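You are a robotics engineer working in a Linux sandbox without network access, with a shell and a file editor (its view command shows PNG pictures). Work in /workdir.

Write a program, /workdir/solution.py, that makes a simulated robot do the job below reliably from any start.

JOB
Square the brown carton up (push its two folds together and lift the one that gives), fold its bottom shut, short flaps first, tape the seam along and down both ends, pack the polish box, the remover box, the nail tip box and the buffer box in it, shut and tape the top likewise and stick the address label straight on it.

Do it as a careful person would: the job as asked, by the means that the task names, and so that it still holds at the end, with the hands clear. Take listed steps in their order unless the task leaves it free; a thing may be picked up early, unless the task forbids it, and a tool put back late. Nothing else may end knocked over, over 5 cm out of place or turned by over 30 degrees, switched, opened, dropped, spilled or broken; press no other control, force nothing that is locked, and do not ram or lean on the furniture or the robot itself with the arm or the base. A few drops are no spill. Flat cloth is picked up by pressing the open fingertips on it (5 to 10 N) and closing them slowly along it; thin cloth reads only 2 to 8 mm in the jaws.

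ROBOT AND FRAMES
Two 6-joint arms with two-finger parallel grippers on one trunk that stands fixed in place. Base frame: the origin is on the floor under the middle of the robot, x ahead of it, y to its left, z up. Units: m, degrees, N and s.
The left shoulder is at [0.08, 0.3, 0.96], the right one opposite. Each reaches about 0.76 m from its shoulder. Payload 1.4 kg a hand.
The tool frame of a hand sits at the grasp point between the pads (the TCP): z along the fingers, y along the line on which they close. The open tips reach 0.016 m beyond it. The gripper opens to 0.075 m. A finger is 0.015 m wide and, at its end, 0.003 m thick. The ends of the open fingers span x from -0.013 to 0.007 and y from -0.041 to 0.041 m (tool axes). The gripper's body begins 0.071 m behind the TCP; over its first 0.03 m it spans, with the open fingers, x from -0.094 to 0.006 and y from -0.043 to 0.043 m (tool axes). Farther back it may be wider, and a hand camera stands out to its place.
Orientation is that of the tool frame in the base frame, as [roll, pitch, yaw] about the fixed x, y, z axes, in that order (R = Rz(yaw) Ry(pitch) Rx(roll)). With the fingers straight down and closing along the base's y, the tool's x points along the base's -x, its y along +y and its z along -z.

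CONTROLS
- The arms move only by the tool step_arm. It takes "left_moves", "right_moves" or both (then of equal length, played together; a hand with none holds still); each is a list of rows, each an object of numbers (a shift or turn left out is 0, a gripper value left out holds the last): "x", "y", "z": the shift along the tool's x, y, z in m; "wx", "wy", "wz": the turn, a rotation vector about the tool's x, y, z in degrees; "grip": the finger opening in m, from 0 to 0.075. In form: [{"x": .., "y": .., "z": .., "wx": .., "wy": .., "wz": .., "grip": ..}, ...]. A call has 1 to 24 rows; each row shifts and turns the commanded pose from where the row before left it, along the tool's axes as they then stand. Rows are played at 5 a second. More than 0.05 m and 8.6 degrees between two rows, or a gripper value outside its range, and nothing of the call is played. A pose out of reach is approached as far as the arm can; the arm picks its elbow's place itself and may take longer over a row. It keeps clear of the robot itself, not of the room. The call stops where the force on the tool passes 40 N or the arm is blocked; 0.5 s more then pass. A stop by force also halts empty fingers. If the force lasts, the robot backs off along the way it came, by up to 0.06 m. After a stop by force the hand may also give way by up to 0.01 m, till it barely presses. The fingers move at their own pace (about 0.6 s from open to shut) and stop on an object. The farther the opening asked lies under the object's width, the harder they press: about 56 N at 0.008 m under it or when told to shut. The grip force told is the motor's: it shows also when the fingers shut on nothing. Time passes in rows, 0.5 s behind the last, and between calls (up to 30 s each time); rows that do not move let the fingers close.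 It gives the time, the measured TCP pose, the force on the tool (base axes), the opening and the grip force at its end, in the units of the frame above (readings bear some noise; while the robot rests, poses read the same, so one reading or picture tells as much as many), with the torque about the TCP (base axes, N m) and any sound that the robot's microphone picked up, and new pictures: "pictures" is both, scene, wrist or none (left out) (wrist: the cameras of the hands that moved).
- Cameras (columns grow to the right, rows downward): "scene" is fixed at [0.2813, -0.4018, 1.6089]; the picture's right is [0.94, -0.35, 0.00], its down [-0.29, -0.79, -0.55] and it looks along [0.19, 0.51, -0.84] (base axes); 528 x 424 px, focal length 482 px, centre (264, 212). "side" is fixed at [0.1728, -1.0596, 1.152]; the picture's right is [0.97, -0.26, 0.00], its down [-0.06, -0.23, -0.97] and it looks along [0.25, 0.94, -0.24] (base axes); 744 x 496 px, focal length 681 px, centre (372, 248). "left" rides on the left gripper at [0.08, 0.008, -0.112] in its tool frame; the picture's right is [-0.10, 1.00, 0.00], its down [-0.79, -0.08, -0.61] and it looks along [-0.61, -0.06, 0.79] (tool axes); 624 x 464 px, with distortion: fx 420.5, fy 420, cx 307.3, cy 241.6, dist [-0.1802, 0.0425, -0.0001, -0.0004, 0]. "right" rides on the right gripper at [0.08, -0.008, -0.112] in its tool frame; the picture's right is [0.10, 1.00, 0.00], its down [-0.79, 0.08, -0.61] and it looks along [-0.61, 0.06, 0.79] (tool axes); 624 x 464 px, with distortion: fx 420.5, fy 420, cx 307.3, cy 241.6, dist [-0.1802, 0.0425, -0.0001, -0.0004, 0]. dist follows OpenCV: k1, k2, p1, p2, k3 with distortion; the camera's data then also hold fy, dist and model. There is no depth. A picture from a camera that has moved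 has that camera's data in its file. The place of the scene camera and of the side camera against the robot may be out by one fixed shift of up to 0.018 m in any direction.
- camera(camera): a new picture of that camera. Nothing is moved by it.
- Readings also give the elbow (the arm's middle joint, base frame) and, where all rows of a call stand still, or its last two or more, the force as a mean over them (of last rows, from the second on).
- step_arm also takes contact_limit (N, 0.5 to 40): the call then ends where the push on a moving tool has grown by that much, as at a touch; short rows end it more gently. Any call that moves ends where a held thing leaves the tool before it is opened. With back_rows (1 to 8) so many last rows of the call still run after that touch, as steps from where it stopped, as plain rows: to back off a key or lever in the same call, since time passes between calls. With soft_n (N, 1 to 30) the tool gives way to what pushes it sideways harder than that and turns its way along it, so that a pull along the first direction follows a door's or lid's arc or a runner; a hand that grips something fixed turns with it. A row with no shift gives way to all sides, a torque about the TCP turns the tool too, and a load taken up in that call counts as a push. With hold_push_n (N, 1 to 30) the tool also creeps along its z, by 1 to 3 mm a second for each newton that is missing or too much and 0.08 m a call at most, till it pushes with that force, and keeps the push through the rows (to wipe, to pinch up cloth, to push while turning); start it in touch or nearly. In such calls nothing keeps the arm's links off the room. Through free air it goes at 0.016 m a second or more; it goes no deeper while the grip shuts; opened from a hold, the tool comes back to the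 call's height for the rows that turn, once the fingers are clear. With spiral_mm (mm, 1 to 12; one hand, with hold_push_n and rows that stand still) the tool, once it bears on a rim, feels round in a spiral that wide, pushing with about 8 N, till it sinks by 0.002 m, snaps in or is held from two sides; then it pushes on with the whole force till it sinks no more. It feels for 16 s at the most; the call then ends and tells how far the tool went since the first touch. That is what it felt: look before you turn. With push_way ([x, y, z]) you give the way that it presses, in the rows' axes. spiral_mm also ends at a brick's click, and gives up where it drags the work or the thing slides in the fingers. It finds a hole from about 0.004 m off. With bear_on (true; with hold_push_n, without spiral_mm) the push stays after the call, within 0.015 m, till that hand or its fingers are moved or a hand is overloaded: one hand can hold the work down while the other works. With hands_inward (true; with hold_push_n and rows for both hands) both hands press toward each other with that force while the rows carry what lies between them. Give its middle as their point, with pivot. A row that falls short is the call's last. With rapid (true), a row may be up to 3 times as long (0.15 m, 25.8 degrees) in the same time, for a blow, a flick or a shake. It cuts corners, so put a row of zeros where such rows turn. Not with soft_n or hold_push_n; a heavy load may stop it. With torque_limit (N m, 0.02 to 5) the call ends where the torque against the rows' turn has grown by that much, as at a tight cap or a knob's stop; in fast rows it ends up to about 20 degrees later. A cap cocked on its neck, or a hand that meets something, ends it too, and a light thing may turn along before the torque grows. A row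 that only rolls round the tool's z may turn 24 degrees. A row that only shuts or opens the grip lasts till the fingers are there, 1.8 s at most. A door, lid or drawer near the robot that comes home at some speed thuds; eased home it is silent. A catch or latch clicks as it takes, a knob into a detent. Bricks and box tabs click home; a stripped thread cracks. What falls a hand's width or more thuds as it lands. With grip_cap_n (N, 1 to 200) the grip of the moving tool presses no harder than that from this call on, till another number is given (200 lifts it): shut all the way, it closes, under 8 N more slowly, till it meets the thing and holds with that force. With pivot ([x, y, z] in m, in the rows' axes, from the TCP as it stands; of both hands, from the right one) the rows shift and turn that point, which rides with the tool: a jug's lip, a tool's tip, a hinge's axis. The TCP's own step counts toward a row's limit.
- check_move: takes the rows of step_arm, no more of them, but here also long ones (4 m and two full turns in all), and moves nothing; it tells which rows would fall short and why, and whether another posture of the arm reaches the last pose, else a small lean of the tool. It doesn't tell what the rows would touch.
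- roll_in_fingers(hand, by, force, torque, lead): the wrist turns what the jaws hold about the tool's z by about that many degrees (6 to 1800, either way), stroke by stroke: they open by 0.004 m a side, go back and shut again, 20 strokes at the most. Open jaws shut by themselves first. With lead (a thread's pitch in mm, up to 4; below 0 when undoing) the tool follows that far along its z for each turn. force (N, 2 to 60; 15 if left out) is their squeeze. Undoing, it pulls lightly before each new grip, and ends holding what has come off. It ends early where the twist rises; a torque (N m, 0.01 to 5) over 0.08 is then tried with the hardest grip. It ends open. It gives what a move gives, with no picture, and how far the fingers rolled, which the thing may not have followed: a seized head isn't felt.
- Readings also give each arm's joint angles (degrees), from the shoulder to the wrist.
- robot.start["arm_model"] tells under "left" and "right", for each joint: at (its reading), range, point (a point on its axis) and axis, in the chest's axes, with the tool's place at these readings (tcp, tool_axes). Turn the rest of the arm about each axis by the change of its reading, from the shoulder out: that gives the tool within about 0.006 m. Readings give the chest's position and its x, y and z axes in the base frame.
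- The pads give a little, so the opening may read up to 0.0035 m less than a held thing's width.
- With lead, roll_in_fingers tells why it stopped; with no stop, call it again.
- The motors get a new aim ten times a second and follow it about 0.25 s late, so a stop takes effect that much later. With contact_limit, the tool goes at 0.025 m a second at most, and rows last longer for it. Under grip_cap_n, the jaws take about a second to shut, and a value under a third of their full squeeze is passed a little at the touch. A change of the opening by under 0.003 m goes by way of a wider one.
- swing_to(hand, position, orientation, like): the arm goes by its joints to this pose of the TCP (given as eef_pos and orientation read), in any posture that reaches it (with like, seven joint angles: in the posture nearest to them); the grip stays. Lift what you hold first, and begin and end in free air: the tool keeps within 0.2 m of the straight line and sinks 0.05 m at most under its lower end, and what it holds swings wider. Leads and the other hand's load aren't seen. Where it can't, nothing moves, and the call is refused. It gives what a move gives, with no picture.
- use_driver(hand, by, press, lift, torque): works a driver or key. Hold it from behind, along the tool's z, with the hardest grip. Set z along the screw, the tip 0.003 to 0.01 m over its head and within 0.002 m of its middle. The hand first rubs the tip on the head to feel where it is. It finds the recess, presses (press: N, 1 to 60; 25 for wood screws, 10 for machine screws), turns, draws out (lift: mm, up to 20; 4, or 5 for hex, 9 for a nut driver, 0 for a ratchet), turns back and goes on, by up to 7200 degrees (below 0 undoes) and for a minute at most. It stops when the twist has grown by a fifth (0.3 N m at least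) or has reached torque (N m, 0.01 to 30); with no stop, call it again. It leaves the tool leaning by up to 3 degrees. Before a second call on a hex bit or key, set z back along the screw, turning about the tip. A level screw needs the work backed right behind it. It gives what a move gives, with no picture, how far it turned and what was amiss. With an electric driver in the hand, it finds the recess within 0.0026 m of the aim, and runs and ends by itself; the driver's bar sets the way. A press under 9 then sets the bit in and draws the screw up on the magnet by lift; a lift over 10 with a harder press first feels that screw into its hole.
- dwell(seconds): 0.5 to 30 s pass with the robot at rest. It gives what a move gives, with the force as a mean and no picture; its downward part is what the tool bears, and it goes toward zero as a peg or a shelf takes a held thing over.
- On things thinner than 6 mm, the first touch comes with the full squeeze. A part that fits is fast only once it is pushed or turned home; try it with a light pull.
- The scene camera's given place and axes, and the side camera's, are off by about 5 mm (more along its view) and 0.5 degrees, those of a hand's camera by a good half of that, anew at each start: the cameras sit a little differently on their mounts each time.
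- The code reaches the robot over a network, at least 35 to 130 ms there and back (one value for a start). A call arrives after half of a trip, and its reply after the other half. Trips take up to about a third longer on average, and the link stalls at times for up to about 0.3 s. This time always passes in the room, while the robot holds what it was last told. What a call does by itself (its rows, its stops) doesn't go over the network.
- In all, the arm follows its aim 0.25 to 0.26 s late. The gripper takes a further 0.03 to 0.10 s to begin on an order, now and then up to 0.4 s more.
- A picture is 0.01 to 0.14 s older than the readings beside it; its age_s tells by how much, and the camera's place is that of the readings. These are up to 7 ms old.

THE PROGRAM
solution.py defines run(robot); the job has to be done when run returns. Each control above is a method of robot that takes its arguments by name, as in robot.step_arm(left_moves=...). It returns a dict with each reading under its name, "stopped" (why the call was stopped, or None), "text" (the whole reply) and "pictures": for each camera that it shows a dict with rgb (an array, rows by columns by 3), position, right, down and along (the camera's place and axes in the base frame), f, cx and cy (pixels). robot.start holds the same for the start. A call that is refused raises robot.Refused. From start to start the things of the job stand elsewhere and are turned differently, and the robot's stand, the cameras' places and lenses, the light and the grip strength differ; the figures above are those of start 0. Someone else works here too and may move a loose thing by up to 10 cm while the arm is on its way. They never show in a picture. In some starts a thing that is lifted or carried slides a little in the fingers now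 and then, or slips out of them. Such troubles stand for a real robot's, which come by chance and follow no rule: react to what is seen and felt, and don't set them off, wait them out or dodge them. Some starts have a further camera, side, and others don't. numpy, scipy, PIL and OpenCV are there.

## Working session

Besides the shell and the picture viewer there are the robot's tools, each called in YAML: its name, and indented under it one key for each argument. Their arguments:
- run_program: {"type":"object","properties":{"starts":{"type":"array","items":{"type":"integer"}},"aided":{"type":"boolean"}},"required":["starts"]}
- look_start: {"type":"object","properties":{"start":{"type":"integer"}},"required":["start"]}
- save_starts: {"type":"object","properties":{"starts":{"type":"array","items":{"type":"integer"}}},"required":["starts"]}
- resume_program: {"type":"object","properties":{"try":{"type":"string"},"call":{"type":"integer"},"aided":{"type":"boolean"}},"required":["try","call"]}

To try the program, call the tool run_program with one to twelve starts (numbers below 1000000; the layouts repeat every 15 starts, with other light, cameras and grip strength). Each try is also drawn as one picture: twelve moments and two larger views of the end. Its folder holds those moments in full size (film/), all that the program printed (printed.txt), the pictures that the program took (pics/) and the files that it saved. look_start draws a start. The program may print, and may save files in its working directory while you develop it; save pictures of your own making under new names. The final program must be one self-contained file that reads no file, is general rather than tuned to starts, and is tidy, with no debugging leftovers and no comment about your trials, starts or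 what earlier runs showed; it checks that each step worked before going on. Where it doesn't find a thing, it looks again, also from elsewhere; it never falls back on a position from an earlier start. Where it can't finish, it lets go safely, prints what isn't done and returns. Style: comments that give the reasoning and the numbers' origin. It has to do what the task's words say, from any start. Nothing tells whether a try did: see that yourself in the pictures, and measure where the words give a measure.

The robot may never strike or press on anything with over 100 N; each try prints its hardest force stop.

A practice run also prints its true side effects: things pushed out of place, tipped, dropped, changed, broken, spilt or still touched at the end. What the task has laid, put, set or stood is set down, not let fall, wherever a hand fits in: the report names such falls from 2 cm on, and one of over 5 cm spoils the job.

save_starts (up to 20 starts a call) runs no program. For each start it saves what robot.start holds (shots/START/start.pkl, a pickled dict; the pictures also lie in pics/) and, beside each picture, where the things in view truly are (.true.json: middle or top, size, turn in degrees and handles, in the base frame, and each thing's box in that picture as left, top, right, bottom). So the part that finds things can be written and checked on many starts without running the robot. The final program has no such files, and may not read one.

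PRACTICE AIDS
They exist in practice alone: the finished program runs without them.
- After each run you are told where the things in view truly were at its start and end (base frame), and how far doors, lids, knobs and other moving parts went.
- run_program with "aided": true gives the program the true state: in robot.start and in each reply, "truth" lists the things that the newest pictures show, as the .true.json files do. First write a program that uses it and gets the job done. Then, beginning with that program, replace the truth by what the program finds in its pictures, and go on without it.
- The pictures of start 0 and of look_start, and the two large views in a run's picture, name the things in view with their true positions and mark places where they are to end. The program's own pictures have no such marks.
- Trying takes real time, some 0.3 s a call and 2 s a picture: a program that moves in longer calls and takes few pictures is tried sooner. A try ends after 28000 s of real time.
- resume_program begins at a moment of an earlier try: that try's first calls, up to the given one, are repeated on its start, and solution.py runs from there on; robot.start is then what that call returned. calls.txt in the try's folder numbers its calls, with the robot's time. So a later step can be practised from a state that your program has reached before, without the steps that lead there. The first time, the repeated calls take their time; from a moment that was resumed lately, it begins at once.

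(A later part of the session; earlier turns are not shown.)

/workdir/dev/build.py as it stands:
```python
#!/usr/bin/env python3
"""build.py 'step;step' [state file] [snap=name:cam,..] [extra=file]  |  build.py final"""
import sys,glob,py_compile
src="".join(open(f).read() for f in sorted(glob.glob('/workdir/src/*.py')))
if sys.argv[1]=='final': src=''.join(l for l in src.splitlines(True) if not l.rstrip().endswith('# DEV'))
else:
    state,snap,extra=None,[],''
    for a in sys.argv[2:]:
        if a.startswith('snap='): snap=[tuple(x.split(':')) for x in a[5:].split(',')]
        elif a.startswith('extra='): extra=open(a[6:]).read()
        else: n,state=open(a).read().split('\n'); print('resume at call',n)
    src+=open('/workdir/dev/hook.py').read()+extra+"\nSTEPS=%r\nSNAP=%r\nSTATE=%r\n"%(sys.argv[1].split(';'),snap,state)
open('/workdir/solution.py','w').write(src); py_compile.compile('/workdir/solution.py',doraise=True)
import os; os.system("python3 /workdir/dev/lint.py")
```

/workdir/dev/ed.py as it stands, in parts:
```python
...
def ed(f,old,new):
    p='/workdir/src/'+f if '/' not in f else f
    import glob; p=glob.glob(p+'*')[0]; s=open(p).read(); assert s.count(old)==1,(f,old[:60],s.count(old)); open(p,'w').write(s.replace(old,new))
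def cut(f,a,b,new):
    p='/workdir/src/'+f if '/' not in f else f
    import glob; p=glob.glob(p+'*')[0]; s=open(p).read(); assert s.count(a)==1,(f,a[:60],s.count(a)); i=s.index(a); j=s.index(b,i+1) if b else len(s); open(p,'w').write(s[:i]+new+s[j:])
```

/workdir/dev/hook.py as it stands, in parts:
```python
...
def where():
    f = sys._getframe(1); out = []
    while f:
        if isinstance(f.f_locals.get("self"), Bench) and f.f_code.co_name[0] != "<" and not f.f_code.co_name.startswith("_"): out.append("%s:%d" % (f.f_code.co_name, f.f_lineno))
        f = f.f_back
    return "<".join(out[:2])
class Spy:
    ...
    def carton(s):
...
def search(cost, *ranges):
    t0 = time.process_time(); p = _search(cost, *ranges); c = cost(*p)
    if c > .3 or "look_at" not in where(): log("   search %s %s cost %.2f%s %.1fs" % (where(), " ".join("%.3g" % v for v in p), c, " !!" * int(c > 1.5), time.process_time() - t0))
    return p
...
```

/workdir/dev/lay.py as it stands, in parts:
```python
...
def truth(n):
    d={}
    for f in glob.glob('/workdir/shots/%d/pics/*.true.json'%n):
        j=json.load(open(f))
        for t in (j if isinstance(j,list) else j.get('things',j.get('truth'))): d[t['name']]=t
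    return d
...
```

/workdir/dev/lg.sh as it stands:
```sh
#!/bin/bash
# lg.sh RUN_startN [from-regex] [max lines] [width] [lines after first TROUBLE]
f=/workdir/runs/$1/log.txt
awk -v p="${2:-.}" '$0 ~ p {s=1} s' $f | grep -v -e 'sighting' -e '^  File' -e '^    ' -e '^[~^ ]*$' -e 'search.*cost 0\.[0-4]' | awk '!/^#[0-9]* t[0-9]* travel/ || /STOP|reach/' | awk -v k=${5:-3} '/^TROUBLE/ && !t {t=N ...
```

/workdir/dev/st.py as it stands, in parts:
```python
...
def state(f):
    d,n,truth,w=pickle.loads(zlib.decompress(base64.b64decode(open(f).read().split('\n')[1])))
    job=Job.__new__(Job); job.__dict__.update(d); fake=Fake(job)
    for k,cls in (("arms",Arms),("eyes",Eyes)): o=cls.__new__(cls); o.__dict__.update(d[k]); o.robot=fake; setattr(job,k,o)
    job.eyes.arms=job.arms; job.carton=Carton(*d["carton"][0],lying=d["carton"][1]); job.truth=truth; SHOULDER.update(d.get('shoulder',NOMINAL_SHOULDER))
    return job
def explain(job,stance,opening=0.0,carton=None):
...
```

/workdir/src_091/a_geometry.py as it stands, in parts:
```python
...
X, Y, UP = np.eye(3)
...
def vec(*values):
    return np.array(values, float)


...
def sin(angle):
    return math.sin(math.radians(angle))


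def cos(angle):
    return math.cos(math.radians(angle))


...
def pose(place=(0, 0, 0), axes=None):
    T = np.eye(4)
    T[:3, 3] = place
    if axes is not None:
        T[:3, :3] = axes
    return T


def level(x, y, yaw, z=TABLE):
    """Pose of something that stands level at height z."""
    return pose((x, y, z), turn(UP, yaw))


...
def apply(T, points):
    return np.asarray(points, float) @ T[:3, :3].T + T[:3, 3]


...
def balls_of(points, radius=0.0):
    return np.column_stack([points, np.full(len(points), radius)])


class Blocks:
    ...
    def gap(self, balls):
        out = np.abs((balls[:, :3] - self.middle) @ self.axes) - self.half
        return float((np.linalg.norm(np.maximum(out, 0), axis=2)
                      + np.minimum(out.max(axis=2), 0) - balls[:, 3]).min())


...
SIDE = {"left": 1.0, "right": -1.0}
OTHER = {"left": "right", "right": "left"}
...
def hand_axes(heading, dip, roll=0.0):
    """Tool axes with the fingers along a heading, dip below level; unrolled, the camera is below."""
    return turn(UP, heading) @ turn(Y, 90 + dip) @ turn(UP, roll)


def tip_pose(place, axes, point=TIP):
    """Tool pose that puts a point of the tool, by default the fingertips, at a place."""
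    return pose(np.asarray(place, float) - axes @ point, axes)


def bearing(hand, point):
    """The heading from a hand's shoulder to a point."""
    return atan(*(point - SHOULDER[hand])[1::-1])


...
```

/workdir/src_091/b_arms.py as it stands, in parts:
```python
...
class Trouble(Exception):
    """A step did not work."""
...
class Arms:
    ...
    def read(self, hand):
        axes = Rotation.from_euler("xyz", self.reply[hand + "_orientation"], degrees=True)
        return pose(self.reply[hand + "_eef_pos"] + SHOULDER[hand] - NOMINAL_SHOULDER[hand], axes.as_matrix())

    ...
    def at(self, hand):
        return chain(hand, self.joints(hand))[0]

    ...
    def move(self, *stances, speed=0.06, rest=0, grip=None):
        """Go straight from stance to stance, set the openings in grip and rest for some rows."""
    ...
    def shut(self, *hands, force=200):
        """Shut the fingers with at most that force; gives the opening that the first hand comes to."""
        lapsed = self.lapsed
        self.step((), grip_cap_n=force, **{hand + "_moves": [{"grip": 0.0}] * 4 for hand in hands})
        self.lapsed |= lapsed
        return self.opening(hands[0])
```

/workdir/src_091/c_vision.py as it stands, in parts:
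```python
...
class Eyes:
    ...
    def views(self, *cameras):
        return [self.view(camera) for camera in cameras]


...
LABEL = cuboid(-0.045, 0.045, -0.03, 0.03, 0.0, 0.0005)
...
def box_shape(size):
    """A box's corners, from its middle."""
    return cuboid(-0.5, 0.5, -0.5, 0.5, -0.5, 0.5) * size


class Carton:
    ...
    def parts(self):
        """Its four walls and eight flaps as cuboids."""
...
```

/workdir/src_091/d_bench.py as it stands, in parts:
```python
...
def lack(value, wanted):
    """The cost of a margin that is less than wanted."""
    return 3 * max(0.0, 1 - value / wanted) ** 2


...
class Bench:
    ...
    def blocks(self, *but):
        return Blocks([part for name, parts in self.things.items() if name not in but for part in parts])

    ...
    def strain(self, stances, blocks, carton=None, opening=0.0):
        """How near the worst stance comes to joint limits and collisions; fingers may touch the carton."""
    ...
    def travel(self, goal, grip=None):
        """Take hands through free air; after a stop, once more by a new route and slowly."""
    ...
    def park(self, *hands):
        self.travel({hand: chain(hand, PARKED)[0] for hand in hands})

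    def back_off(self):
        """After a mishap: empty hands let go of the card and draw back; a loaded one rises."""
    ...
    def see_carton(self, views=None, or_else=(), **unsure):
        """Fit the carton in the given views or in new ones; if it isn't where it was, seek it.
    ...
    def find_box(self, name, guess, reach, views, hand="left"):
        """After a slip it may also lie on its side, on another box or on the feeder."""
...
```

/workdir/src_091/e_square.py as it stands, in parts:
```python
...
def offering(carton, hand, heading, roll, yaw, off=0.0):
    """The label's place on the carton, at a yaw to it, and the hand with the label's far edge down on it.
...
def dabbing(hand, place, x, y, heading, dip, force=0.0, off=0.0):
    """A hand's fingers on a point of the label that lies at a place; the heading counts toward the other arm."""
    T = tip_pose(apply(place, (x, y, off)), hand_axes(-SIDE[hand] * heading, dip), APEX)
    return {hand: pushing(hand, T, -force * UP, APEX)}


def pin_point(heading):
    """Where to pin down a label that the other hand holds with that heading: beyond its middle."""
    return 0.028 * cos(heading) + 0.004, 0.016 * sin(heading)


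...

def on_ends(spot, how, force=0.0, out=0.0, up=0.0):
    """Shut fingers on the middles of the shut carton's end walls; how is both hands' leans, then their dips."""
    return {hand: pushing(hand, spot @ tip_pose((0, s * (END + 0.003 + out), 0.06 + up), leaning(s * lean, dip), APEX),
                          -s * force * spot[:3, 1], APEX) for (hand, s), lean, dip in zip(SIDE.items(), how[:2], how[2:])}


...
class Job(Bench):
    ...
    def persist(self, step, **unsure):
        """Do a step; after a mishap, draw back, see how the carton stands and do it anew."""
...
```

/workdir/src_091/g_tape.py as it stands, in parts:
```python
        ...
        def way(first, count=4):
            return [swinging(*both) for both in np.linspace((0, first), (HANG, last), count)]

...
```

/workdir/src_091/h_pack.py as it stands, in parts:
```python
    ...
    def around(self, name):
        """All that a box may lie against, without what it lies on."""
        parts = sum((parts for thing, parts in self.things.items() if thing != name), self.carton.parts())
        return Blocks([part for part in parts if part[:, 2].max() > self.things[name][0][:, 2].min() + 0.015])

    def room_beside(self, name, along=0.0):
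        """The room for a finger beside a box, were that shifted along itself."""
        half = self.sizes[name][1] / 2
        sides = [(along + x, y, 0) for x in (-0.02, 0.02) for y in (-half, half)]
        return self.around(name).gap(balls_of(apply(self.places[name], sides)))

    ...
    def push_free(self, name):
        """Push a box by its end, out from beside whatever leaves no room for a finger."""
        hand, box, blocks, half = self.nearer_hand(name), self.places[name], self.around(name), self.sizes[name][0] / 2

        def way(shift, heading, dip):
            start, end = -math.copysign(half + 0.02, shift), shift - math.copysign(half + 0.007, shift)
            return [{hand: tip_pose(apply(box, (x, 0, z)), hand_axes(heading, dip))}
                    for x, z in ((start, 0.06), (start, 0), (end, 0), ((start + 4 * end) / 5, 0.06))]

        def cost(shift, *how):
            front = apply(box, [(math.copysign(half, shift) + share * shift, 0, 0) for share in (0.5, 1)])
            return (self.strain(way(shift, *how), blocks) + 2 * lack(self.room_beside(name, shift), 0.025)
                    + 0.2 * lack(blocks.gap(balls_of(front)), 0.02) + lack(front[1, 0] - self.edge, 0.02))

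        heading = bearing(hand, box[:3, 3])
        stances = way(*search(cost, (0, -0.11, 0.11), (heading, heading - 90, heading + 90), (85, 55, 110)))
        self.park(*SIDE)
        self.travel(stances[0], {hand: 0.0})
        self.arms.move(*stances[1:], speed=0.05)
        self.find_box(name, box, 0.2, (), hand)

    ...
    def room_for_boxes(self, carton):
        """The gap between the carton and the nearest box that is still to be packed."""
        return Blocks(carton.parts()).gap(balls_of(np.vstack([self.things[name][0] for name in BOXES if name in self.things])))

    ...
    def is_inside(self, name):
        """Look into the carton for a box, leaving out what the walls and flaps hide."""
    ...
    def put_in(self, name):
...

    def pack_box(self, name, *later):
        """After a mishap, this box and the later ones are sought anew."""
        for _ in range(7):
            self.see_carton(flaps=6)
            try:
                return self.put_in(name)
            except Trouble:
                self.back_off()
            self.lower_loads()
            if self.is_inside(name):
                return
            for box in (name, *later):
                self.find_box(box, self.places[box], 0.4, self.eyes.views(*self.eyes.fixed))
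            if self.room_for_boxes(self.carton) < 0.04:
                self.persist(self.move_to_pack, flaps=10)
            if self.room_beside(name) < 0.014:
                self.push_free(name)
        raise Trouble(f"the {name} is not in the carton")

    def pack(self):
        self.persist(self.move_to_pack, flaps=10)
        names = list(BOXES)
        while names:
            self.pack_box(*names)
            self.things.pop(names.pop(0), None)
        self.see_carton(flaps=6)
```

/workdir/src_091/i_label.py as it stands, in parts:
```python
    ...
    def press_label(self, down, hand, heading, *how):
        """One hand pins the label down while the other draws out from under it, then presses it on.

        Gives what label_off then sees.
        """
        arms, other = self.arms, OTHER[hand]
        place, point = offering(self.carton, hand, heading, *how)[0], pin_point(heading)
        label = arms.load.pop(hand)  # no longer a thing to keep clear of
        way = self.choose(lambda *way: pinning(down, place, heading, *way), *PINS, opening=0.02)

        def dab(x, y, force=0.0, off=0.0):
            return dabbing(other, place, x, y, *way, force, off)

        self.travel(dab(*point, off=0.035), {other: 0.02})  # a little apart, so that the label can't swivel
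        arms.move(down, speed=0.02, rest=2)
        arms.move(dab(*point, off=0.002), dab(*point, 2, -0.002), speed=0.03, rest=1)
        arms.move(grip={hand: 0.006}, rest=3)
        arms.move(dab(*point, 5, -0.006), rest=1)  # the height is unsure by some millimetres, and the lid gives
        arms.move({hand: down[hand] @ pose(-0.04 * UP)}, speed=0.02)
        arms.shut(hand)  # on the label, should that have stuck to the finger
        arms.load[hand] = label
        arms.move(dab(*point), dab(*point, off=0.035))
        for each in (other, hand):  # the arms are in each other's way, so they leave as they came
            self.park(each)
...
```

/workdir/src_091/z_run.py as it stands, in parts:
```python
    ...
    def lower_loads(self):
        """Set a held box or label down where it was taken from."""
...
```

```bash
cd /workdir; dev/lg.sh 091_start213 'line_up' 120 220 120 | grep -v "^ fit.*card" | head -90
```

```text
#553 line_up:2361 R[.369 -.27 .869] e[3 0 4] 
#554 follow:873 L[.305 -.129 .969] w75 
 fit192 label_off:2342 white m1.00 .358 -.243 135.8 17.1 7.9 true ([.355, -.24, .86], 45.0)
#556 line_up:2361 R[.373 -.273 .868] 
#557 follow:873 L[.306 -.13 .968] w75 
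 fit194 label_off:2342 white m1.00 .363 -.245 135.7 16.8 8.3 true ([.359, -.242, .86], 45.0)
#559 line_up:2361 R[.365 -.269 .868] e[5 0 3] 
#560 follow:873 L[.301 -.13 .97 ] w75 
 fit196 label_off:2342 white m0.99 .352 -.243 137.6 17.0 7.6 true ([.35, -.238, .86], 47.0)
 search choose:847 80 50 cost 4.42 !!
#562 follow:872 L[.327 -.187 .925] w75 
#563 follow:873 L[.356 -.234 .882] w20 
#564 press_label:2386 R[.359 -.269 .854] 
#565 press_label:2387 L[.354 -.235 .851] e[-3 -7 11] F[-1 5 9] w20 
#566 press_label:2388 R[.361 -.272 .849] e[5 -3 -2] w6 | C[.371 -.212 .79 ] y47 p-90 w88 rB90 T90 
#567 press_label:2389 L[.355 -.236 .846] e[1 -14 17] F[-2 6 12] w20 
#568 press_label:2390 R[.334 -.299 .861] w6 | C[.369 -.225 .79 ] y39 p-90 w88 rB90 T90 
#569 press_label:2391 R[.334 -.299 .861] | C[.369 -.225 .79 ] y40 p-90 w88 rB90 T90 
#570 press_label:2393 L[.354 -.234 .88 ] e[-4 -2 -2] w20 
#571 follow:873 L[.377 .354 1.104] w20 
#572 follow:873 L[.377 .354 1.104] w20 
#573 follow:873 R[.37 -.349 1.11 ] e[2 2 4] 
#574 follow:873 L[.346 -.248 .882] e[-5 -2 -1] w20 
#575 follow:873 L[.346 -.248 .881] e[-5 -2 -1] w20 
#576 press_label:2398 L[.345 -.247 .845] e[3 -21 26] F[-3 4 17] w20 
#577 press_label:2399 L[.342 -.249 .855] w20 
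#578 press_label:2398 L[.368 -.257 .852] e[2 -21 28] F[-2 4 20] w20 | C[.369 -.225 .79 ] y39 p-90 w88 rB90 T90 
#579 press_label:2399 L[.367 -.26 .875] w20 | C[.369 -.225 .79 ] y40 p-90 w88 rB90 T90 
#580 press_label:2398 L[.359 -.265 .854] e[4 -20 29] F[-2 7 20] w20 | C[.369 -.226 .79 ] y40 p-90 w88 rB90 T90 
#581 press_label:2399 L[.354 -.263 .862] e[-2 -1 -5] w20 | C[.369 -.225 .79 ] y39 p-90 w88 rB90 T90 
#582 press_label:2398 L[.317 -.231 .846] e[4 -22 26] F[0 4 16] w20 | C[.369 -.226 .79 ] y40 p-90 w88 rB90 T90 
#583 press_label:2399 L[.315 -.231 .856] w20 
#584 press_label:2398 L[.328 -.219 .845] e[4 -21 24] F[-2 4 17] w20 
#585 press_label:2399 L[.326 -.221 .855] w20 | C[.369 -.225 .79 ] y39 p-90 w88 rB90 T90 
#586 press_label:2400 L[.349 -.248 .885] w20 
#587 follow:872 L[.332 -.207 .915] w20 
#588 follow:873 L[.307 -.131 .966] w75 
 fit198 label_off:2342 white m1.00 .334 -.254 119.6 true ([.334, -.25, .84], 30.0)
TROUBLE stick_label:2419 the label is not seen straight on the carton
Traceback (most recent call last):
<run_path>.Trouble: the label is not seen straight on the carton
```

```bash
cd /workdir; grep -n -E "^#(55[0-9]|56[0-9]|570) |search" runs/091_start213/log.txt | tail -32 | cut -c1-330; sed -n '/^LABEL/p' src/c_vision.py; cat dev/harness.py 2>/dev/null | head -90; ls dev
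```

```text
569:   search choose:847<take_hold:1707 24.7 cost 0.02 0.1s
582:   search choose:847<lay_flat:1720 90 45 cost 0.00 0.0s
591:   search choose:847<lay_flat:1720 -90 45 cost 0.00 0.0s
600:   search plan_swing:1780<plan:1790 90 cost 0.00 0.1s
607:   search plan_swing:1780<take_gun:1800 90 cost 0.00 0.1s
655:   search plan_steadying:2000<lay_tape:2025 0.0372 -2.38 12 cost 0.04 1.0s
701:   search plan_swing:1780<put_gun_back:1861 90 cost 0.00 0.2s
725:   search plan_labelling:2270<take_label:2313 0.366 -0.216 53 79.7 49.2 100 42.9 cost 1.96 !! 9.7s
726:   search plan_labelling:2270<take_label:2313 0.376 -0.216 -27.7 65.8 40.2 66.4 72.3 cost 0.89 7.1s
727:   search choose:847<plan:2281 30 30 70 70 cost 0.00 0.0s
728:   search choose:847<plan:2281 42.7 20 100 43.4 cost 0.99 1.9s
743:   search choose:847<plan:2281 20 20 91.2 45.3 cost 0.19 0.6s
744:   search choose:847<plan:2281 42.7 20 100 43.4 cost 0.99 1.9s
760:#550 t1186 follow:873<travel:862 L[.377 .352 1.105] e[2 -3 0] F[0 0 1] w75 
761:#551 t1192 follow:873<travel:862 R[.369 -.27 1.033] e[3 0 2] F[0 1 0] w0 | C[.37 -.211 .79 ] y48 p-90 r-0 w88 rB90 bT90 fT90 lT90 rT90 
762:#552 t1195 follow:873<travel:862 R[.369 -.271 .895] e[4 -1 5] F[1 0 0] w0 
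763:#553 t1196 line_up:2361<lay_label:2406 R[.369 -.27 .869] e[3 0 4] F[-1 0 1] w0 
764:#554 t1201 follow:873<travel:862 L[.305 -.129 .969] e[0 -2 -1] F[-1 1 -1] w75 
767:#556 t1203 line_up:2361<lay_label:2406 R[.373 -.273 .868] e[3 0 3] F[-2 0 1] w0 
768:#557 t1204 follow:873<travel:862 L[.306 -.13 .968] e[-1 -2 -2] F[0 0 0] w75 
771:#559 t1206 line_up:2361<lay_label:2406 R[.365 -.269 .868] e[5 0 3] F[0 0 0] w0 
772:#560 t1208 follow:873<travel:862 L[.301 -.13 .97 ] e[-1 -2 -3] F[1 0 0] w75 
775:   search choose:847<press_label:2380 80 50 cost 4.42 !! 0.4s
776:#562 t1210 follow:872<travel:862 L[.327 -.187 .925] e[-3 -1 1] F[0 0 0] w75 
777:#563 t1211 follow:873<travel:862 L[.356 -.234 .882] e[-3 -2 -1] F[-1 2 0] w20 
778:#564 t1213 press_label:2386<lay_label:2407 R[.359 -.269 .854] e[3 0 3] F[0 0 2] w0 
779:#565 t1216 press_label:2387<lay_label:2407 L[.354 -.235 .851] e[-3 -7 11] F[-1 5 9] w20 
780:#566 t1217 press_label:2388<lay_label:2407 R[.361 -.272 .849] e[5 -3 -2] F[-1 -1 0] w6 | C[.371 -.212 .79 ] y47 p-90 r-0 w88 rB90 bT90 fT90 lT90 rT90 
781:#567 t1218 press_label:2389<lay_label:2407 L[.355 -.236 .846] e[1 -14 17] F[-2 6 12] w20 
782:#568 t1221 press_label:2390<lay_label:2407 R[.334 -.299 .861] e[3 -1 2] F[0 0 -1] w6 | C[.369 -.225 .79 ] y39 p-90 r-0 w88 rB90 bT90 fT90 lT90 rT90 
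783:#569 t1223 press_label:2391<lay_label:2407 R[.334 -.299 .861] e[3 -1 3] F[1 0 -1] w0 | C[.369 -.225 .79 ] y40 p-90 r-0 w88 rB90 bT90 fT90 lT90 rT90 
784:#570 t1224 press_label:2393<lay_label:2407 L[.354 -.234 .88 ] e[-4 -2 -2] F[-1 2 0] w20 
LABEL = cuboid(-0.045, 0.045, -0.03, 0.03, 0.0, 0.0005)
LABEL_ON_BOARD = vec(0.068, -0.019, 0.081)
all.py
all.sh
base.py
bot0.py
bot1.py
build.py
cal.py
cam.py
col.py
colours.py
crop.py
d1.py
d2.py
d3.py
d4.py
dry.py
dry.sh
e1.py
e10.py
e11.py
e12.py
e13.py
e14.py
e15.py
e16.py
e17.py
e18.py
e19.py
e2.py
e3.py
e4.py
e5.py
e6.py
e7.py
e8.py
e9.py
ed.py
f.sh
fit0.py
gun.py
guns.json
hook.py
last.sh
lay.py
ld.py
lg.sh
lint.py
m.py
mk.sh
mont.py
new.sh
off.py
st.py
tr.py
tri.sh
x1.py
x10.py
x11.py
x12.py
x13.py
x14.py
x15.py
x16.py
x17.py
x18.py
x19.py
x2.py
x20.py
x21.py
x22.py
x23.py
x24.py
x25.py
x26.py
x27.py
x28.py
x29.py
x3.py
x30.py
x31.py
x32.py
x4.py
x5.py
x6.py
x7.py
x8.py
x9.py
```

```bash
cd /workdir; cat > dev/x40.py <<'E'
exec(open('/workdir/dev/st.py').read())
job=state('/workdir/runs/091_start208/state_stand_upright.txt')
self=job; name='remover box'
job.carton=job.carton.at(level(.365,-.237,-3))
del job.things['polish box']
z=job.places[name][2,3]
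job.places[name]=level(.470,.209,-89.1,z); job.things[name]=[apply(job.places[name],box_shape(job.sizes[name]))]
print(job.things['feeder'][0].round(3), job.places['label'][:3,3], job.sizes[name], job.room_beside(name))
for s in (-.1,-.05,-.03,.03,.05,.1): print(s, job.room_beside(name,s))
job.park=lambda *a:None
job.travel=lambda st,*a: print('travel',st['left'][:3,3], explain(job,st))
def mv(*sts,**k):
    for st in sts:
        T=st['left']; print(T[:3,3].round(3), T[:3,2].round(2), T[:3,0].round(2), explain(job,st),'|',explain(job,st,.03))
job.arms.move=mv; job.find_box=lambda *a:None
job.push_free(name)
E
python3 dev/x40.py
```

```text
[[0.493 0.089 0.746]
 [0.493 0.089 0.821]
 [0.49  0.209 0.746]
 [0.49  0.209 0.821]
 [0.611 0.093 0.746]
 [0.611 0.093 0.821]
 [0.608 0.213 0.746]
 [0.608 0.213 0.821]] [0.512 0.15  0.821] (0.096, 0.038, 0.038) 0.0009280485721315304
-0.1 0.07991323604541581
-0.05 0.029918947079488254
-0.03 0.00993320623766981
0.03 0.0007899535882115935
0.05 0.0010661435560514604
0.1 0.0017566184756510547
travel [0.462 0.141 0.838] 
[0.462 0.141 0.778] [ 0.57 -0.   -0.82] [-0.82  0.   -0.57]  | l fing-remover box 2
[0.461 0.199 0.778] [ 0.57 -0.   -0.82] [-0.82  0.   -0.57] l fing-remover box -16 | l fing-remover box -16
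[0.461 0.188 0.838] [ 0.57 -0.   -0.82] [-0.82  0.   -0.57]  | 
```

```bash
cd /workdir; cat dev/hook.py | cut -c1-260; cat dev/ed.py
```

```text
# ======================= development harness =======================
import pickle, base64, sys, time, traceback, zlib
np.set_printoptions(precision=3, suppress=True, linewidth=200)
LOG = open("log.txt", "w")
def log(*a): print(*a, file=LOG); LOG.flush()
def where():
    f = sys._getframe(1); out = []
    while f:
        if isinstance(f.f_locals.get("self"), Bench) and f.f_code.co_name[0] != "<" and not f.f_code.co_name.startswith("_"): out.append("%s:%d" % (f.f_code.co_name, f.f_lineno))
        f = f.f_back
    return "<".join(out[:2])
class Spy:
    def __init__(s, robot):
        s.robot, s.start, s.Refused, s.n, s.truth, s.t = robot, robot.start, robot.Refused, 0, {}, 0
        s.note(robot.start)
    def note(s, r):
        s.t = r.get("time", s.t)
        for t in r.get("truth") or []: s.truth[t["name"]] = dict(t, n=s.n)
    def carton(s):
        model = {"left wall": (0, .107, 0), "right wall": (0, -.107, 0), "back wall": (0, 0, .077), "": (0, 0, -.077)}
        piv = {"%s %s flap" % (a, e): (k * x, y, z) for e, k in (("top", 1), ("bottom", -1)) for a, x, y, z in (("left", .0445, .107, 0), ("right", .0445, -.107, 0), ("front", .048, 0, -.077), ("back", .048, 0, .077))}
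        A, B, txt = [], [], []
        fresh = {n[13:]: t for n, t in s.truth.items() if n.startswith("brown carton") and t["n"] >= s.moved}
        w = [t["now"] if "back" not in n else 180 - t["now"] for n, t in fresh.items() if n.endswith("wall")]
        if w: s.w = w[0]
        for n, t in sorted(fresh.items(), key=lambda kv: kv[0].split()[::-1]):
            if n in model: A.append(model[n]); B.append(t["centre"])
            if n in piv: A.append(piv[n]); B.append(t["pivot"]); txt.append("%s%s%.0f" % (n[0], n.split()[1][0].upper(), t["now"]))
        if len(A) < 3: return None, " ".join(txt)
        A, B = np.array(A), np.array(B); A = np.column_stack([A[:, 0], A[:, 1] - A[:, 2] * cos(s.w) * .974, A[:, 2] * sin(s.w)])
        import warnings; warnings.simplefilter("ignore")
        R = Rotation.align_vectors(B - B.mean(0), A - A.mean(0))[0].as_matrix(); K = pose(B.mean(0) - R @ A.mean(0), R)
        return K, "C%s y%.0f p%.0f r%.0f w%.0f %s" % (K[:3, 3], atan(-K[0, 1], K[1, 1]), atan(-K[2, 0], K[2, 2]), math.degrees(math.asin(K[2, 1])), s.w, " ".join(txt))
    moved, w = 0, 2
    def gun(s, job, stance):
        rim = job.carton.rim; G = job.arms.at("right") @ inv(job.hold); want = apply(inv(rim) @ stance["right"] @ inv(job.hold), ROLLER); g = s.truth.get("red tape gun")
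        if not g: return log("   roller off", np.int32(1000 * (apply(inv(rim) @ G, ROLLER) - want)))
        h = vec(*g["handles"][0])
        a, b, K = apply(inv(G), h), apply(inv(G), g["centre"]) - (.094, .017, 0), s.carton()[0]
        log("   roller off", np.int32(1000 * (apply(inv(rim) @ G, ROLLER) - want)), "true", None if K is None else np.int32(1000 * (apply(inv(rim) @ G, ROLLER + a + 2.5 * (b - a) * (0, 1, 1)) - want - apply(inv(job.carton.frame), K[:3, 3]))), "" if g["n"] == s
    def step_arm(s, **k):
        r = s.robot.step_arm(**k); s.n += 1; s.moved = s.n; s.note(r); a = s.job.arms; a.reply = r; txt = ""
        for h in SIDE:
            if h + "_moves" in k: txt += " %s%s e%s F%s w%.0f" % (h[0].upper(), a.tip(h, pose()), np.int32(np.round((a.read(h) - a.aim[h])[:3, 3] * 1000)), np.int32(np.round(r[h + "_ft_force"])), r[h + "_gripper_width"] * 1000)
        g = s.truth.get("red tape gun")
        if re.search("take_gun|put_gun|measure_hold", where()) and g and g["n"] == s.n and .015 < r["right_gripper_width"] < .03:
            T = inv(a.at("right") @ pose(TIP)); h = apply(T, g["handles"][0]); d = unit((apply(T, g["centre"]) - h) * (1, 0, 1))
            txt += " G(%.0f %.0f %.0f a%.0f)" % (-1000 * h @ d, -1000 * h[1], -1000 * h @ np.cross(d, Y), -atan(d[0], d[2]))
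        c = s.carton()[1]; same = c == getattr(s, "last", ""); s.last = c
        log(re.sub(r"\[ +", "[", re.sub(r"\b0\.", ".", re.sub(" +", " ", "#%d t%.0f %s%s %s %s %s" % (s.n, s.t, where(), txt, "" if same else "| " + c, "STOP " + r["stopped"][:90] if r["stopped"] else "", " ".join(l[:130] for l in r["text"].split("\n") if re.s
        for name, cam in SNAP:
            if name in where() and cam in s.job.eyes.mount: s.camera(camera=cam)
        return r
    def camera(s, **k):
        r = s.robot.camera(**k); s.n += 1; s.note(r); return r
    def __getattr__(s, name):
        def call(**k):
            r = getattr(s.robot, name)(**k); s.n += 1; s.note(r); return r
        return call
_fit, _search, _view = Fit.__init__, search, Eyes.view
def _fit2(self, views, colour, model, guess, spread):
    t0 = time.process_time(); _fit(self, views, colour, model, guess, spread); SPY.fits = SPY.__dict__.get("fits", 0) + 1
    name = {"red": "red tape gun", "white": "address label", **{c: n for n, (c, _) in BOXES.items()}}.get(colour); t = SPY.truth.get(name, {})
    log("   fit%d %s %s m%.2f %s %.1fs true %s" % (SPY.fits, where(), colour, self.match, " ".join(("%.3f" if abs(sp) < .2 else "%.1f") % v for v, sp in zip(self.values, spread) if sp), time.process_time() - t0,
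        SPY.carton()[1] if colour == "card" else (t.get("handles", [t.get("centre")])[0], t.get("yaw"))))
    ims = []
    for v in views:
        im = v.rgb[..., ::-1].copy(); im[v.clear < .5, 0] = 120
        cv2.drawContours(im, cv2.findContours(np.uint8(v.colour(colour)[0] > .5), 1, 1)[0], -1, (0, 255, 0), 1)
        for part in model(self.values): cv2.polylines(im, [cv2.convexHull(np.int32(v.pixels(part) * 16))], True, (0, 0, 255), 1, cv2.LINE_AA, 4)
        ims.append(cv2.resize(im, (im.shape[1] * 424 // im.shape[0], 424), interpolation=cv2.INTER_AREA))
    cv2.imwrite("fit%03d.jpg" % SPY.fits, np.hstack(ims))
    pickle.dump(dict(views=[v.name for v in views], colour=colour, guess=guess, spread=spread, values=self.values), open("fit%03d.pkl" % SPY.fits, "wb"))
def _view2(self, camera):
    v = _view(self, camera); v.name = "view%03d_%s.pkl" % (SPY.n, camera)
    pickle.dump(dict(jpg=cv2.imencode(".png", v.rgb)[1], T=v.T, focal=v.focal, centre=v.centre, clear=np.packbits(v.clear > .5), white=self.white[camera], truth=SPY.truth, K=SPY.carton()[0], at={h: self.arms.at(h) for h in SIDE}), open(v.name, "wb"))
    return v
def search(cost, *ranges):
    t0 = time.process_time(); p = _search(cost, *ranges); c = cost(*p)
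    if c > .3 or "look_at" not in where(): log("   search %s %s cost %.2f%s %.1fs" % (where(), " ".join("%.3g" % v for v in p), c, " !!" * int(c > 1.5), time.process_time() - t0))
    return p
Fit.__init__, Eyes.view = _fit2, _view2
Trouble.__init__ = lambda s, why: log("TROUBLE", where(), why[:100])
def run(robot):
    global SPY
    SPY = Spy(robot)
    if STATE:
        job, SPY.n, SPY.truth, SPY.w = pickle.loads(zlib.decompress(base64.b64decode(STATE))); d = job; job = Job.__new__(Job); job.__dict__.update(d)
        for k, cls in (("arms", Arms), ("eyes", Eyes)): o = cls.__new__(cls); o.__dict__.update(d[k]); o.robot = SPY; setattr(job, k, o)
        fresh = Job(SPY if "pictures" in robot.start and robot.start["pictures"] else SPY)
        for a, b in ((job, fresh), (job.arms, fresh.arms)): a.__dict__ = {**b.__dict__, **a.__dict__}
        SHOULDER.update(d.get('shoulder', {}))
        job.eyes.arms = job.arms; job.carton = Carton(*d["carton"][0], lying=d["carton"][1])
    else: job = Job(SPY)
    SPY.job = job
    try:
        for step in STEPS:
            log("== %s (call %d)" % (step, SPY.n)); exec(step if "(" in step else "job.%s()" % step, globals() | dict(job=job))
            d = dict(job.__dict__, shoulder=dict(SHOULDER), carton=job.carton and (job.carton.values, job.carton.lying))
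            for k in ("arms", "eyes"): d[k] = {a: b for a, b in d[k].__dict__.items() if a not in ("robot", "arms")}
            d["arms"]["reply"] = {k: v for k, v in job.arms.reply.items() if k not in ("pictures", "truth", "text")}
            open("state_%s.txt" % re.sub(r"\W", "", step), "w").write("%d\n%s" % (SPY.n, base64.b64encode(zlib.compress(pickle.dumps((d, SPY.n, SPY.truth, SPY.w)))).decode()))
    except Exception as e:
        log(traceback.format_exc()[-700:]); print("FAILED", step, repr(e)[:100])
    print(SPY.carton()[1])
"""ed(file, old, new): exact single replacement; cut(file, a, b, new): replace from a up to (not including) b"""
def ed(f,old,new):
    p='/workdir/src/'+f if '/' not in f else f
    import glob; p=glob.glob(p+'*')[0]; s=open(p).read(); assert s.count(old)==1,(f,old[:60],s.count(old)); open(p,'w').write(s.replace(old,new))
def cut(f,a,b,new):
    p='/workdir/src/'+f if '/' not in f else f
    import glob; p=glob.glob(p+'*')[0]; s=open(p).read(); assert s.count(a)==1,(f,a[:60],s.count(a)); i=s.index(a); j=s.index(b,i+1) if b else len(s); open(p,'w').write(s[:i]+new+s[j:])
```

```bash
cd /workdir; cat > /tmp/e.py <<'E'
exec(open('/workdir/dev/ed.py').read())
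ed('/workdir/dev/hook.py','''        c = s.carton()[1]; same''','''        g = s.truth.get("address label")
        if re.search("press_label|line_up", where()) and g and g["n"] == s.n: txt += " LAB%s %s" % (vec(*g["centre"]), g["yaw"])
        c = s.carton()[1]; same''')
# packing
ed('h_','''        parts = sum((parts for thing, parts in self.things.items() if thing != name), self.carton.parts())
''','''        parts = sum((parts for thing, parts in self.things.items() if thing != name),
                    [*self.carton.parts(), apply(self.places["label"], LABEL)])
''')
ed('h_','''[(along + x, y, 0) for x in (-0.02, 0.02) for y in (-half, half)]''','''[(along + x, y, z) for x in (-0.02, 0.02) for y in (-half, half) for z in (0, 0.06)]''')
cut('h_','''        def way(shift, heading, dip):''','''        self.find_box(name, box, 0.2''','''        def way(shift, aside, heading, dip):
            start, end = -math.copysign(half + 0.02, shift), shift - math.copysign(half + 0.007, shift)
            return [{hand: tip_pose(apply(box, (x, aside, z)), hand_axes(heading, dip)) @ pose(-back * UP)}
                    for x, z, back in ((start, 0.01, 0.06), (start, 0, 0), (end, 0, 0), ((start + 4 * end) / 5, 0.01, 0.06))]

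        def cost(shift, *how):
            front = apply(box, [(math.copysign(half, shift) + share * shift, 0, 0) for share in (0.5, 1)])
            return (self.strain(way(shift, *how), blocks) + 2 * lack(self.room_beside(name, shift), 0.025)
                    + 0.2 * lack(blocks.gap(balls_of(front)), 0.02) + lack(front[1, 0] - self.edge, 0.02))

        heading = bearing(hand, box[:3, 3])
        stances = way(*search(cost, (0, -0.14, 0.14), (0, -0.008, 0.008), (heading, heading - 90, heading + 90), (85, 42, 110)))
        self.park(*SIDE)
        self.arms.shut(hand)
        self.travel(stances[0])
        self.arms.move(*stances[1:], speed=0.04)
''')
cut('h_','''    def pack_box(self''','''    def pack(self)''','''    def sort_out(self, name, *later):
        """After a mishap, seek this box and the later ones anew, and make room to take it."""
        for box in (name, *later):
            self.find_box(box, self.places[box], 0.4, self.eyes.views(*self.eyes.fixed))
        if self.room_for_boxes(self.carton) < 0.04:
            self.persist(self.move_to_pack, flaps=10)
        if self.room_beside(name) < 0.014:
            self.push_free(name)

    def pack_box(self, name, *later):
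        for attempt in range(8):
            try:
                if attempt:
                    self.lower_loads()
                    if self.is_inside(name):
                        return
                    self.sort_out(name, *later)
                self.see_carton(flaps=6)
                return self.put_in(name)
            except Trouble:
                self.back_off()
        raise Trouble(f"the {name} is not in the carton")

''')
# label
cut('e_','''def pin_point(heading):''','''def on_ends(''','''def pin_points(heading):
    """Where to press down a label that the other hand holds with that heading: at its free end, so that it
    can't swivel, and then straight ahead of that hand, whose finger drags at the glue as it draws out.
    """
    return (0.032, 0.016 * sin(heading)), (0.062 * cos(heading) ** 3 - 0.03, 0.02 * np.clip(1.5 * sin(heading), -1, 1))


def pinning(down, place, heading, *way):
    """One hand pins the label down, while the other, in the stance down, draws out from under it."""
    (hand, T), = down.items()
    return [dabbing(OTHER[hand], place, *point, *way) | {hand: T @ pose(-out * UP)} for point in pin_points(heading) for out in (0, 0.04)]


''')
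ed('i_','''place, point = offering(self.carton, hand, heading, *how)[0], pin_point(heading)''','''place, (end, point) = offering(self.carton, hand, heading, *how)[0], pin_points(heading)''')
ed('i_','''        self.travel(dab(*point, off=0.035), {other: 0.02})  # a little apart, so that the label can't swivel
        arms.move(down, speed=0.02, rest=2)
''','''        self.travel(dab(*end, off=0.035), {other: 0.02})  # a little apart, so that the label can't swivel
        arms.move(down, speed=0.02, rest=2)
        if math.dist(end, point) > 0.015:
            arms.move(dab(*end, off=0.002), dab(*end, 5, -0.005), speed=0.03, rest=2)
            arms.move(dab(*end), dab(*end, off=0.016), dab(*point, off=0.016), speed=0.04)
''')
E
python3 /tmp/e.py; grep -n pin_point src/*.py dev/d*.py; python3 dev/build.py 'stick_label;clear_hands' runs/091_start213/state_jobtape_seam.txt; ls runs/091_start213/state*; python3 dev/x40.py | tail -5; cat dev/d3.py
```

```text
src/e_square.py:137:def pin_points(heading):
src/e_square.py:147:    return [dabbing(OTHER[hand], place, *point, *way) | {hand: T @ pose(-out * UP)} for point in pin_points(heading) for out in (0, 0.04)]
src/i_label.py:139:        place, (end, point) = offering(self.carton, hand, heading, *how)[0], pin_points(heading)
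dev/d3.py:10:job.slide_to(spot); K=job.carton; pl,lf=offering(K,*how[:3],tu); pin=job.choose(lambda *p:pinning(lf,pl,how[1],*p),*PINS,opening=.02); ex=explain(job,lf|dabbing(OTHER[hand],pl,*pin_point(how[1]),*pin),.02,K)
resume at call 504
runs/091_start213/state_jobshut_flaps.txt
runs/091_start213/state_jobtape_seam.txt
runs/091_start213/state_pack.txt
runs/091_start213/state_shut_flaps.txt
runs/091_start213/state_square_up.txt
runs/091_start213/state_stand_bottom_up.txt
runs/091_start213/state_stand_upright.txt
runs/091_start213/state_survey.txt
runs/091_start213/state_tape_seam.txt
0.1 0.0017566184756510547
travel [0.427 0.139 0.841] 
[0.457 0.141 0.779] [ 0.5   0.03 -0.87] [-0.86 -0.04 -0.5 ]  | l fing-remover box 2
[0.456 0.205 0.779] [ 0.5   0.03 -0.87] [-0.86 -0.04 -0.5 ] l fing-remover box -16 | l fing-remover box -17
[0.426 0.191 0.841] [ 0.5   0.03 -0.87] [-0.86 -0.04 -0.5 ]  | 
import json
T={}
for f in glob.glob('/workdir/shots/%d/pics/*.true.json'%n)+glob.glob('/workdir/shots/%d/pics/*.true.json'%(n+15)):
    d=json.load(open(f)); T.update({t['name']:t for t in (d if isinstance(d,list) else d['things'])})
T={**job.truth,**T}; t=T['address label']; job.places['label']=L=level(*t['centre'][:2],t['yaw']+90,.821); job.things['feeder']=[apply(L,FEEDER)]
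job.carton=Carton(*job.work_spot(),90,0,0,0,0,90,90,90,90); job.carton=job.carton.at(job.shutting_spot()).with_flaps(90,90,90,90)
for b in BOXES: del job.things[b]
how=job.plan_taking(); hand=how[0]
spot,tu=job.plan_labelling(*how); OUT.clear(); old=job.carton
job.slide_to(spot); K=job.carton; pl,lf=offering(K,*how[:3],tu); pin=job.choose(lambda *p:pinning(lf,pl,how[1],*p),*PINS,opening=.02); ex=explain(job,lf|dabbing(OTHER[hand],pl,*pin_point(how[1]),*pin),.02,K)
w=drawing_off(L,*how)
OUT.append(('',0,' grasp %s %s (%s) \n  carton %s -> %s turned %d pin %s %s q%s@'%(hand,np.array(how[1:]),explain(job,w[1],.03,K),old.values[:3].round(2),K.values[:3].round(2),tu,pin.round(),ex,joints_for(hand,lf[hand]).round())))
```

resume_program:
  try: "091_start213"
  call: 504
  aided: true

```text
start 213: the program ran to its end; ended at 1295 s after 102 calls; force stops 0; side effects: none; picture: runs/092_start213/film.png
truly, at the start (base frame, m): brown carton middle [0.328, -0.053, 0.742], turned -78.0 degrees; polish box middle [0.563, 0.154, 0.763], turned 85.0 degrees; brown carton inside top [0.287, -0.062, 0.818], turned -78.0 degrees; remover box middle [0.48, 0.161, 0.765], turned 85.0 degrees; nail tip box middle [0.573, 0.277, 0.757], turned 85.0 degrees; buffer box middle [0.49, 0.283, 0.759], turned 85.0 degrees; address label middle [0.377, 0.245, 0.821], turned 85.0 degrees; label feeder middle [0.339, 0.248, 0.783], turned 85.0 degrees; brown carton left bottom flap middle [0.241, -0.041, 0.748], turned to 0.0 degrees (shut 90.0, open 0.0); brown carton left wall middle [0.322, -0.023, 0.748], turned to 2.0 degrees (shut 90.0, open 0.0); brown carton front bottom flap middle [0.244, -0.071, 0.742], turned to 0.0 degrees (shut 90.0, open 0.0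); green work board middle [0.443, 0.219, 0.743], turned 85.0 degrees; brown carton left top flap middle [0.402, -0.006, 0.748], turned to 0.0 degrees (shut 90.0, open 0.0); brown carton front top flap middle [0.413, -0.035, 0.742], turned to 0.0 degrees (shut 90.0, open 0.0); brown carton back bottom flap middle [0.276, -0.218, 0.751], turned to 0.0 degrees (shut 90.0, open 0.0); brown carton back wall middle [0.36, -0.199, 0.751], turned to 178.0 degrees (shut 90.0, open 0.0)
truly, at the end (base frame, m): brown carton middle [0.428, -0.157, 0.79], turned -43.0 degrees; polish box middle [0.335, -0.204, 0.764], turned -134.0 degrees; brown carton inside top [0.375, -0.213, 0.748], turned -43.0 degrees; remover box middle [0.395, -0.251, 0.766], turned -134.0 degrees; nail tip box middle [0.397, -0.25, 0.796], turned 46.0 degrees; buffer box middle [0.341, -0.201, 0.794], turned 47.0 degrees; address label middle [0.358, -0.243, 0.841], turned 42.0 degrees; brown carton left top flap middle [0.328, -0.167, 0.834], turned to 89.7 degrees (shut 90.0, open 0.0); brown carton front top flap middle [0.402, -0.185, 0.838], turned to 89.9 degrees (shut 90.0, open 0.0); brown carton left wall middle [0.299, -0.142, 0.79], turned to 87.6 degrees (shut 90.0, open 0.0); brown carton back top flap middle [0.353, -0.246, 0.838], turned to 90.0 degrees (shut 90.0, open 0.0); brown carton right top flap middle [0.427, -0.263, 0.834], turned to 89.7 degrees (shut 90.0, open 0.0); brown carton left bottom flap middle [0.328, -0.167, 0.745], turned to 89.7 degrees (shut 90.0, open 0.0); brown carton back wall middle [0.327, -0.273, 0.79], turned to 92.4 degrees (shut 90.0, open 0.0); brown carton back bottom flap middle [0.353, -0.246, 0.742], turned to 90.0 degrees (shut 90.0, open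 0.0); brown carton right wall middle [0.455, -0.288, 0.79], turned to 87.6 degrees (shut 90.0, open 0.0)
truly, parts that move: brown carton left bottom flap turns from 90 (shut) to 0 (open) degrees: 0 at the start, -4.4 to 94.9 on the way, 89.7 at the end; brown carton left wall turns from 90 (shut) to 0 (open) degrees: 2 at the start, 2 to 135 on the way, 87.6 at the end; brown carton front bottom flap turns from 90 (shut) to 0 (open) degrees: 0 at the start, -1.5 to 90.3 on the way, 90 at the end; brown carton left top flap turns from 90 (shut) to 0 (open) degrees: 0 at the start, -0.7 to 93.3 on the way, 89.7 at the end; brown carton front top flap turns from 90 (shut) to 0 (open) degrees: 0 at the start, -0.5 to 90.3 on the way, 89.9 at the end; brown carton back bottom flap turns from 90 (shut) to 0 (open) degrees: 0 at the start, -1.5 to 90.3 on the way, 90 at the end; brown carton back wall turns from 90 (shut) to 0 (open) degrees: 178 at the start, 45 to 178 on the way, 92.4 at the end; brown carton right bottom flap turns from 90 (shut) to 0 (open) degrees: -0 at the start, -7.6 to 96.4 on the way, 89.7 at the end
FAILED stick_label Trouble('the label is not seen straight on the carton')
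C[ 0.377 -0.215  0.79 ] y47 p-90 r0 w88 bB90 lB90 bT90 fT90 lT90 rT90
```

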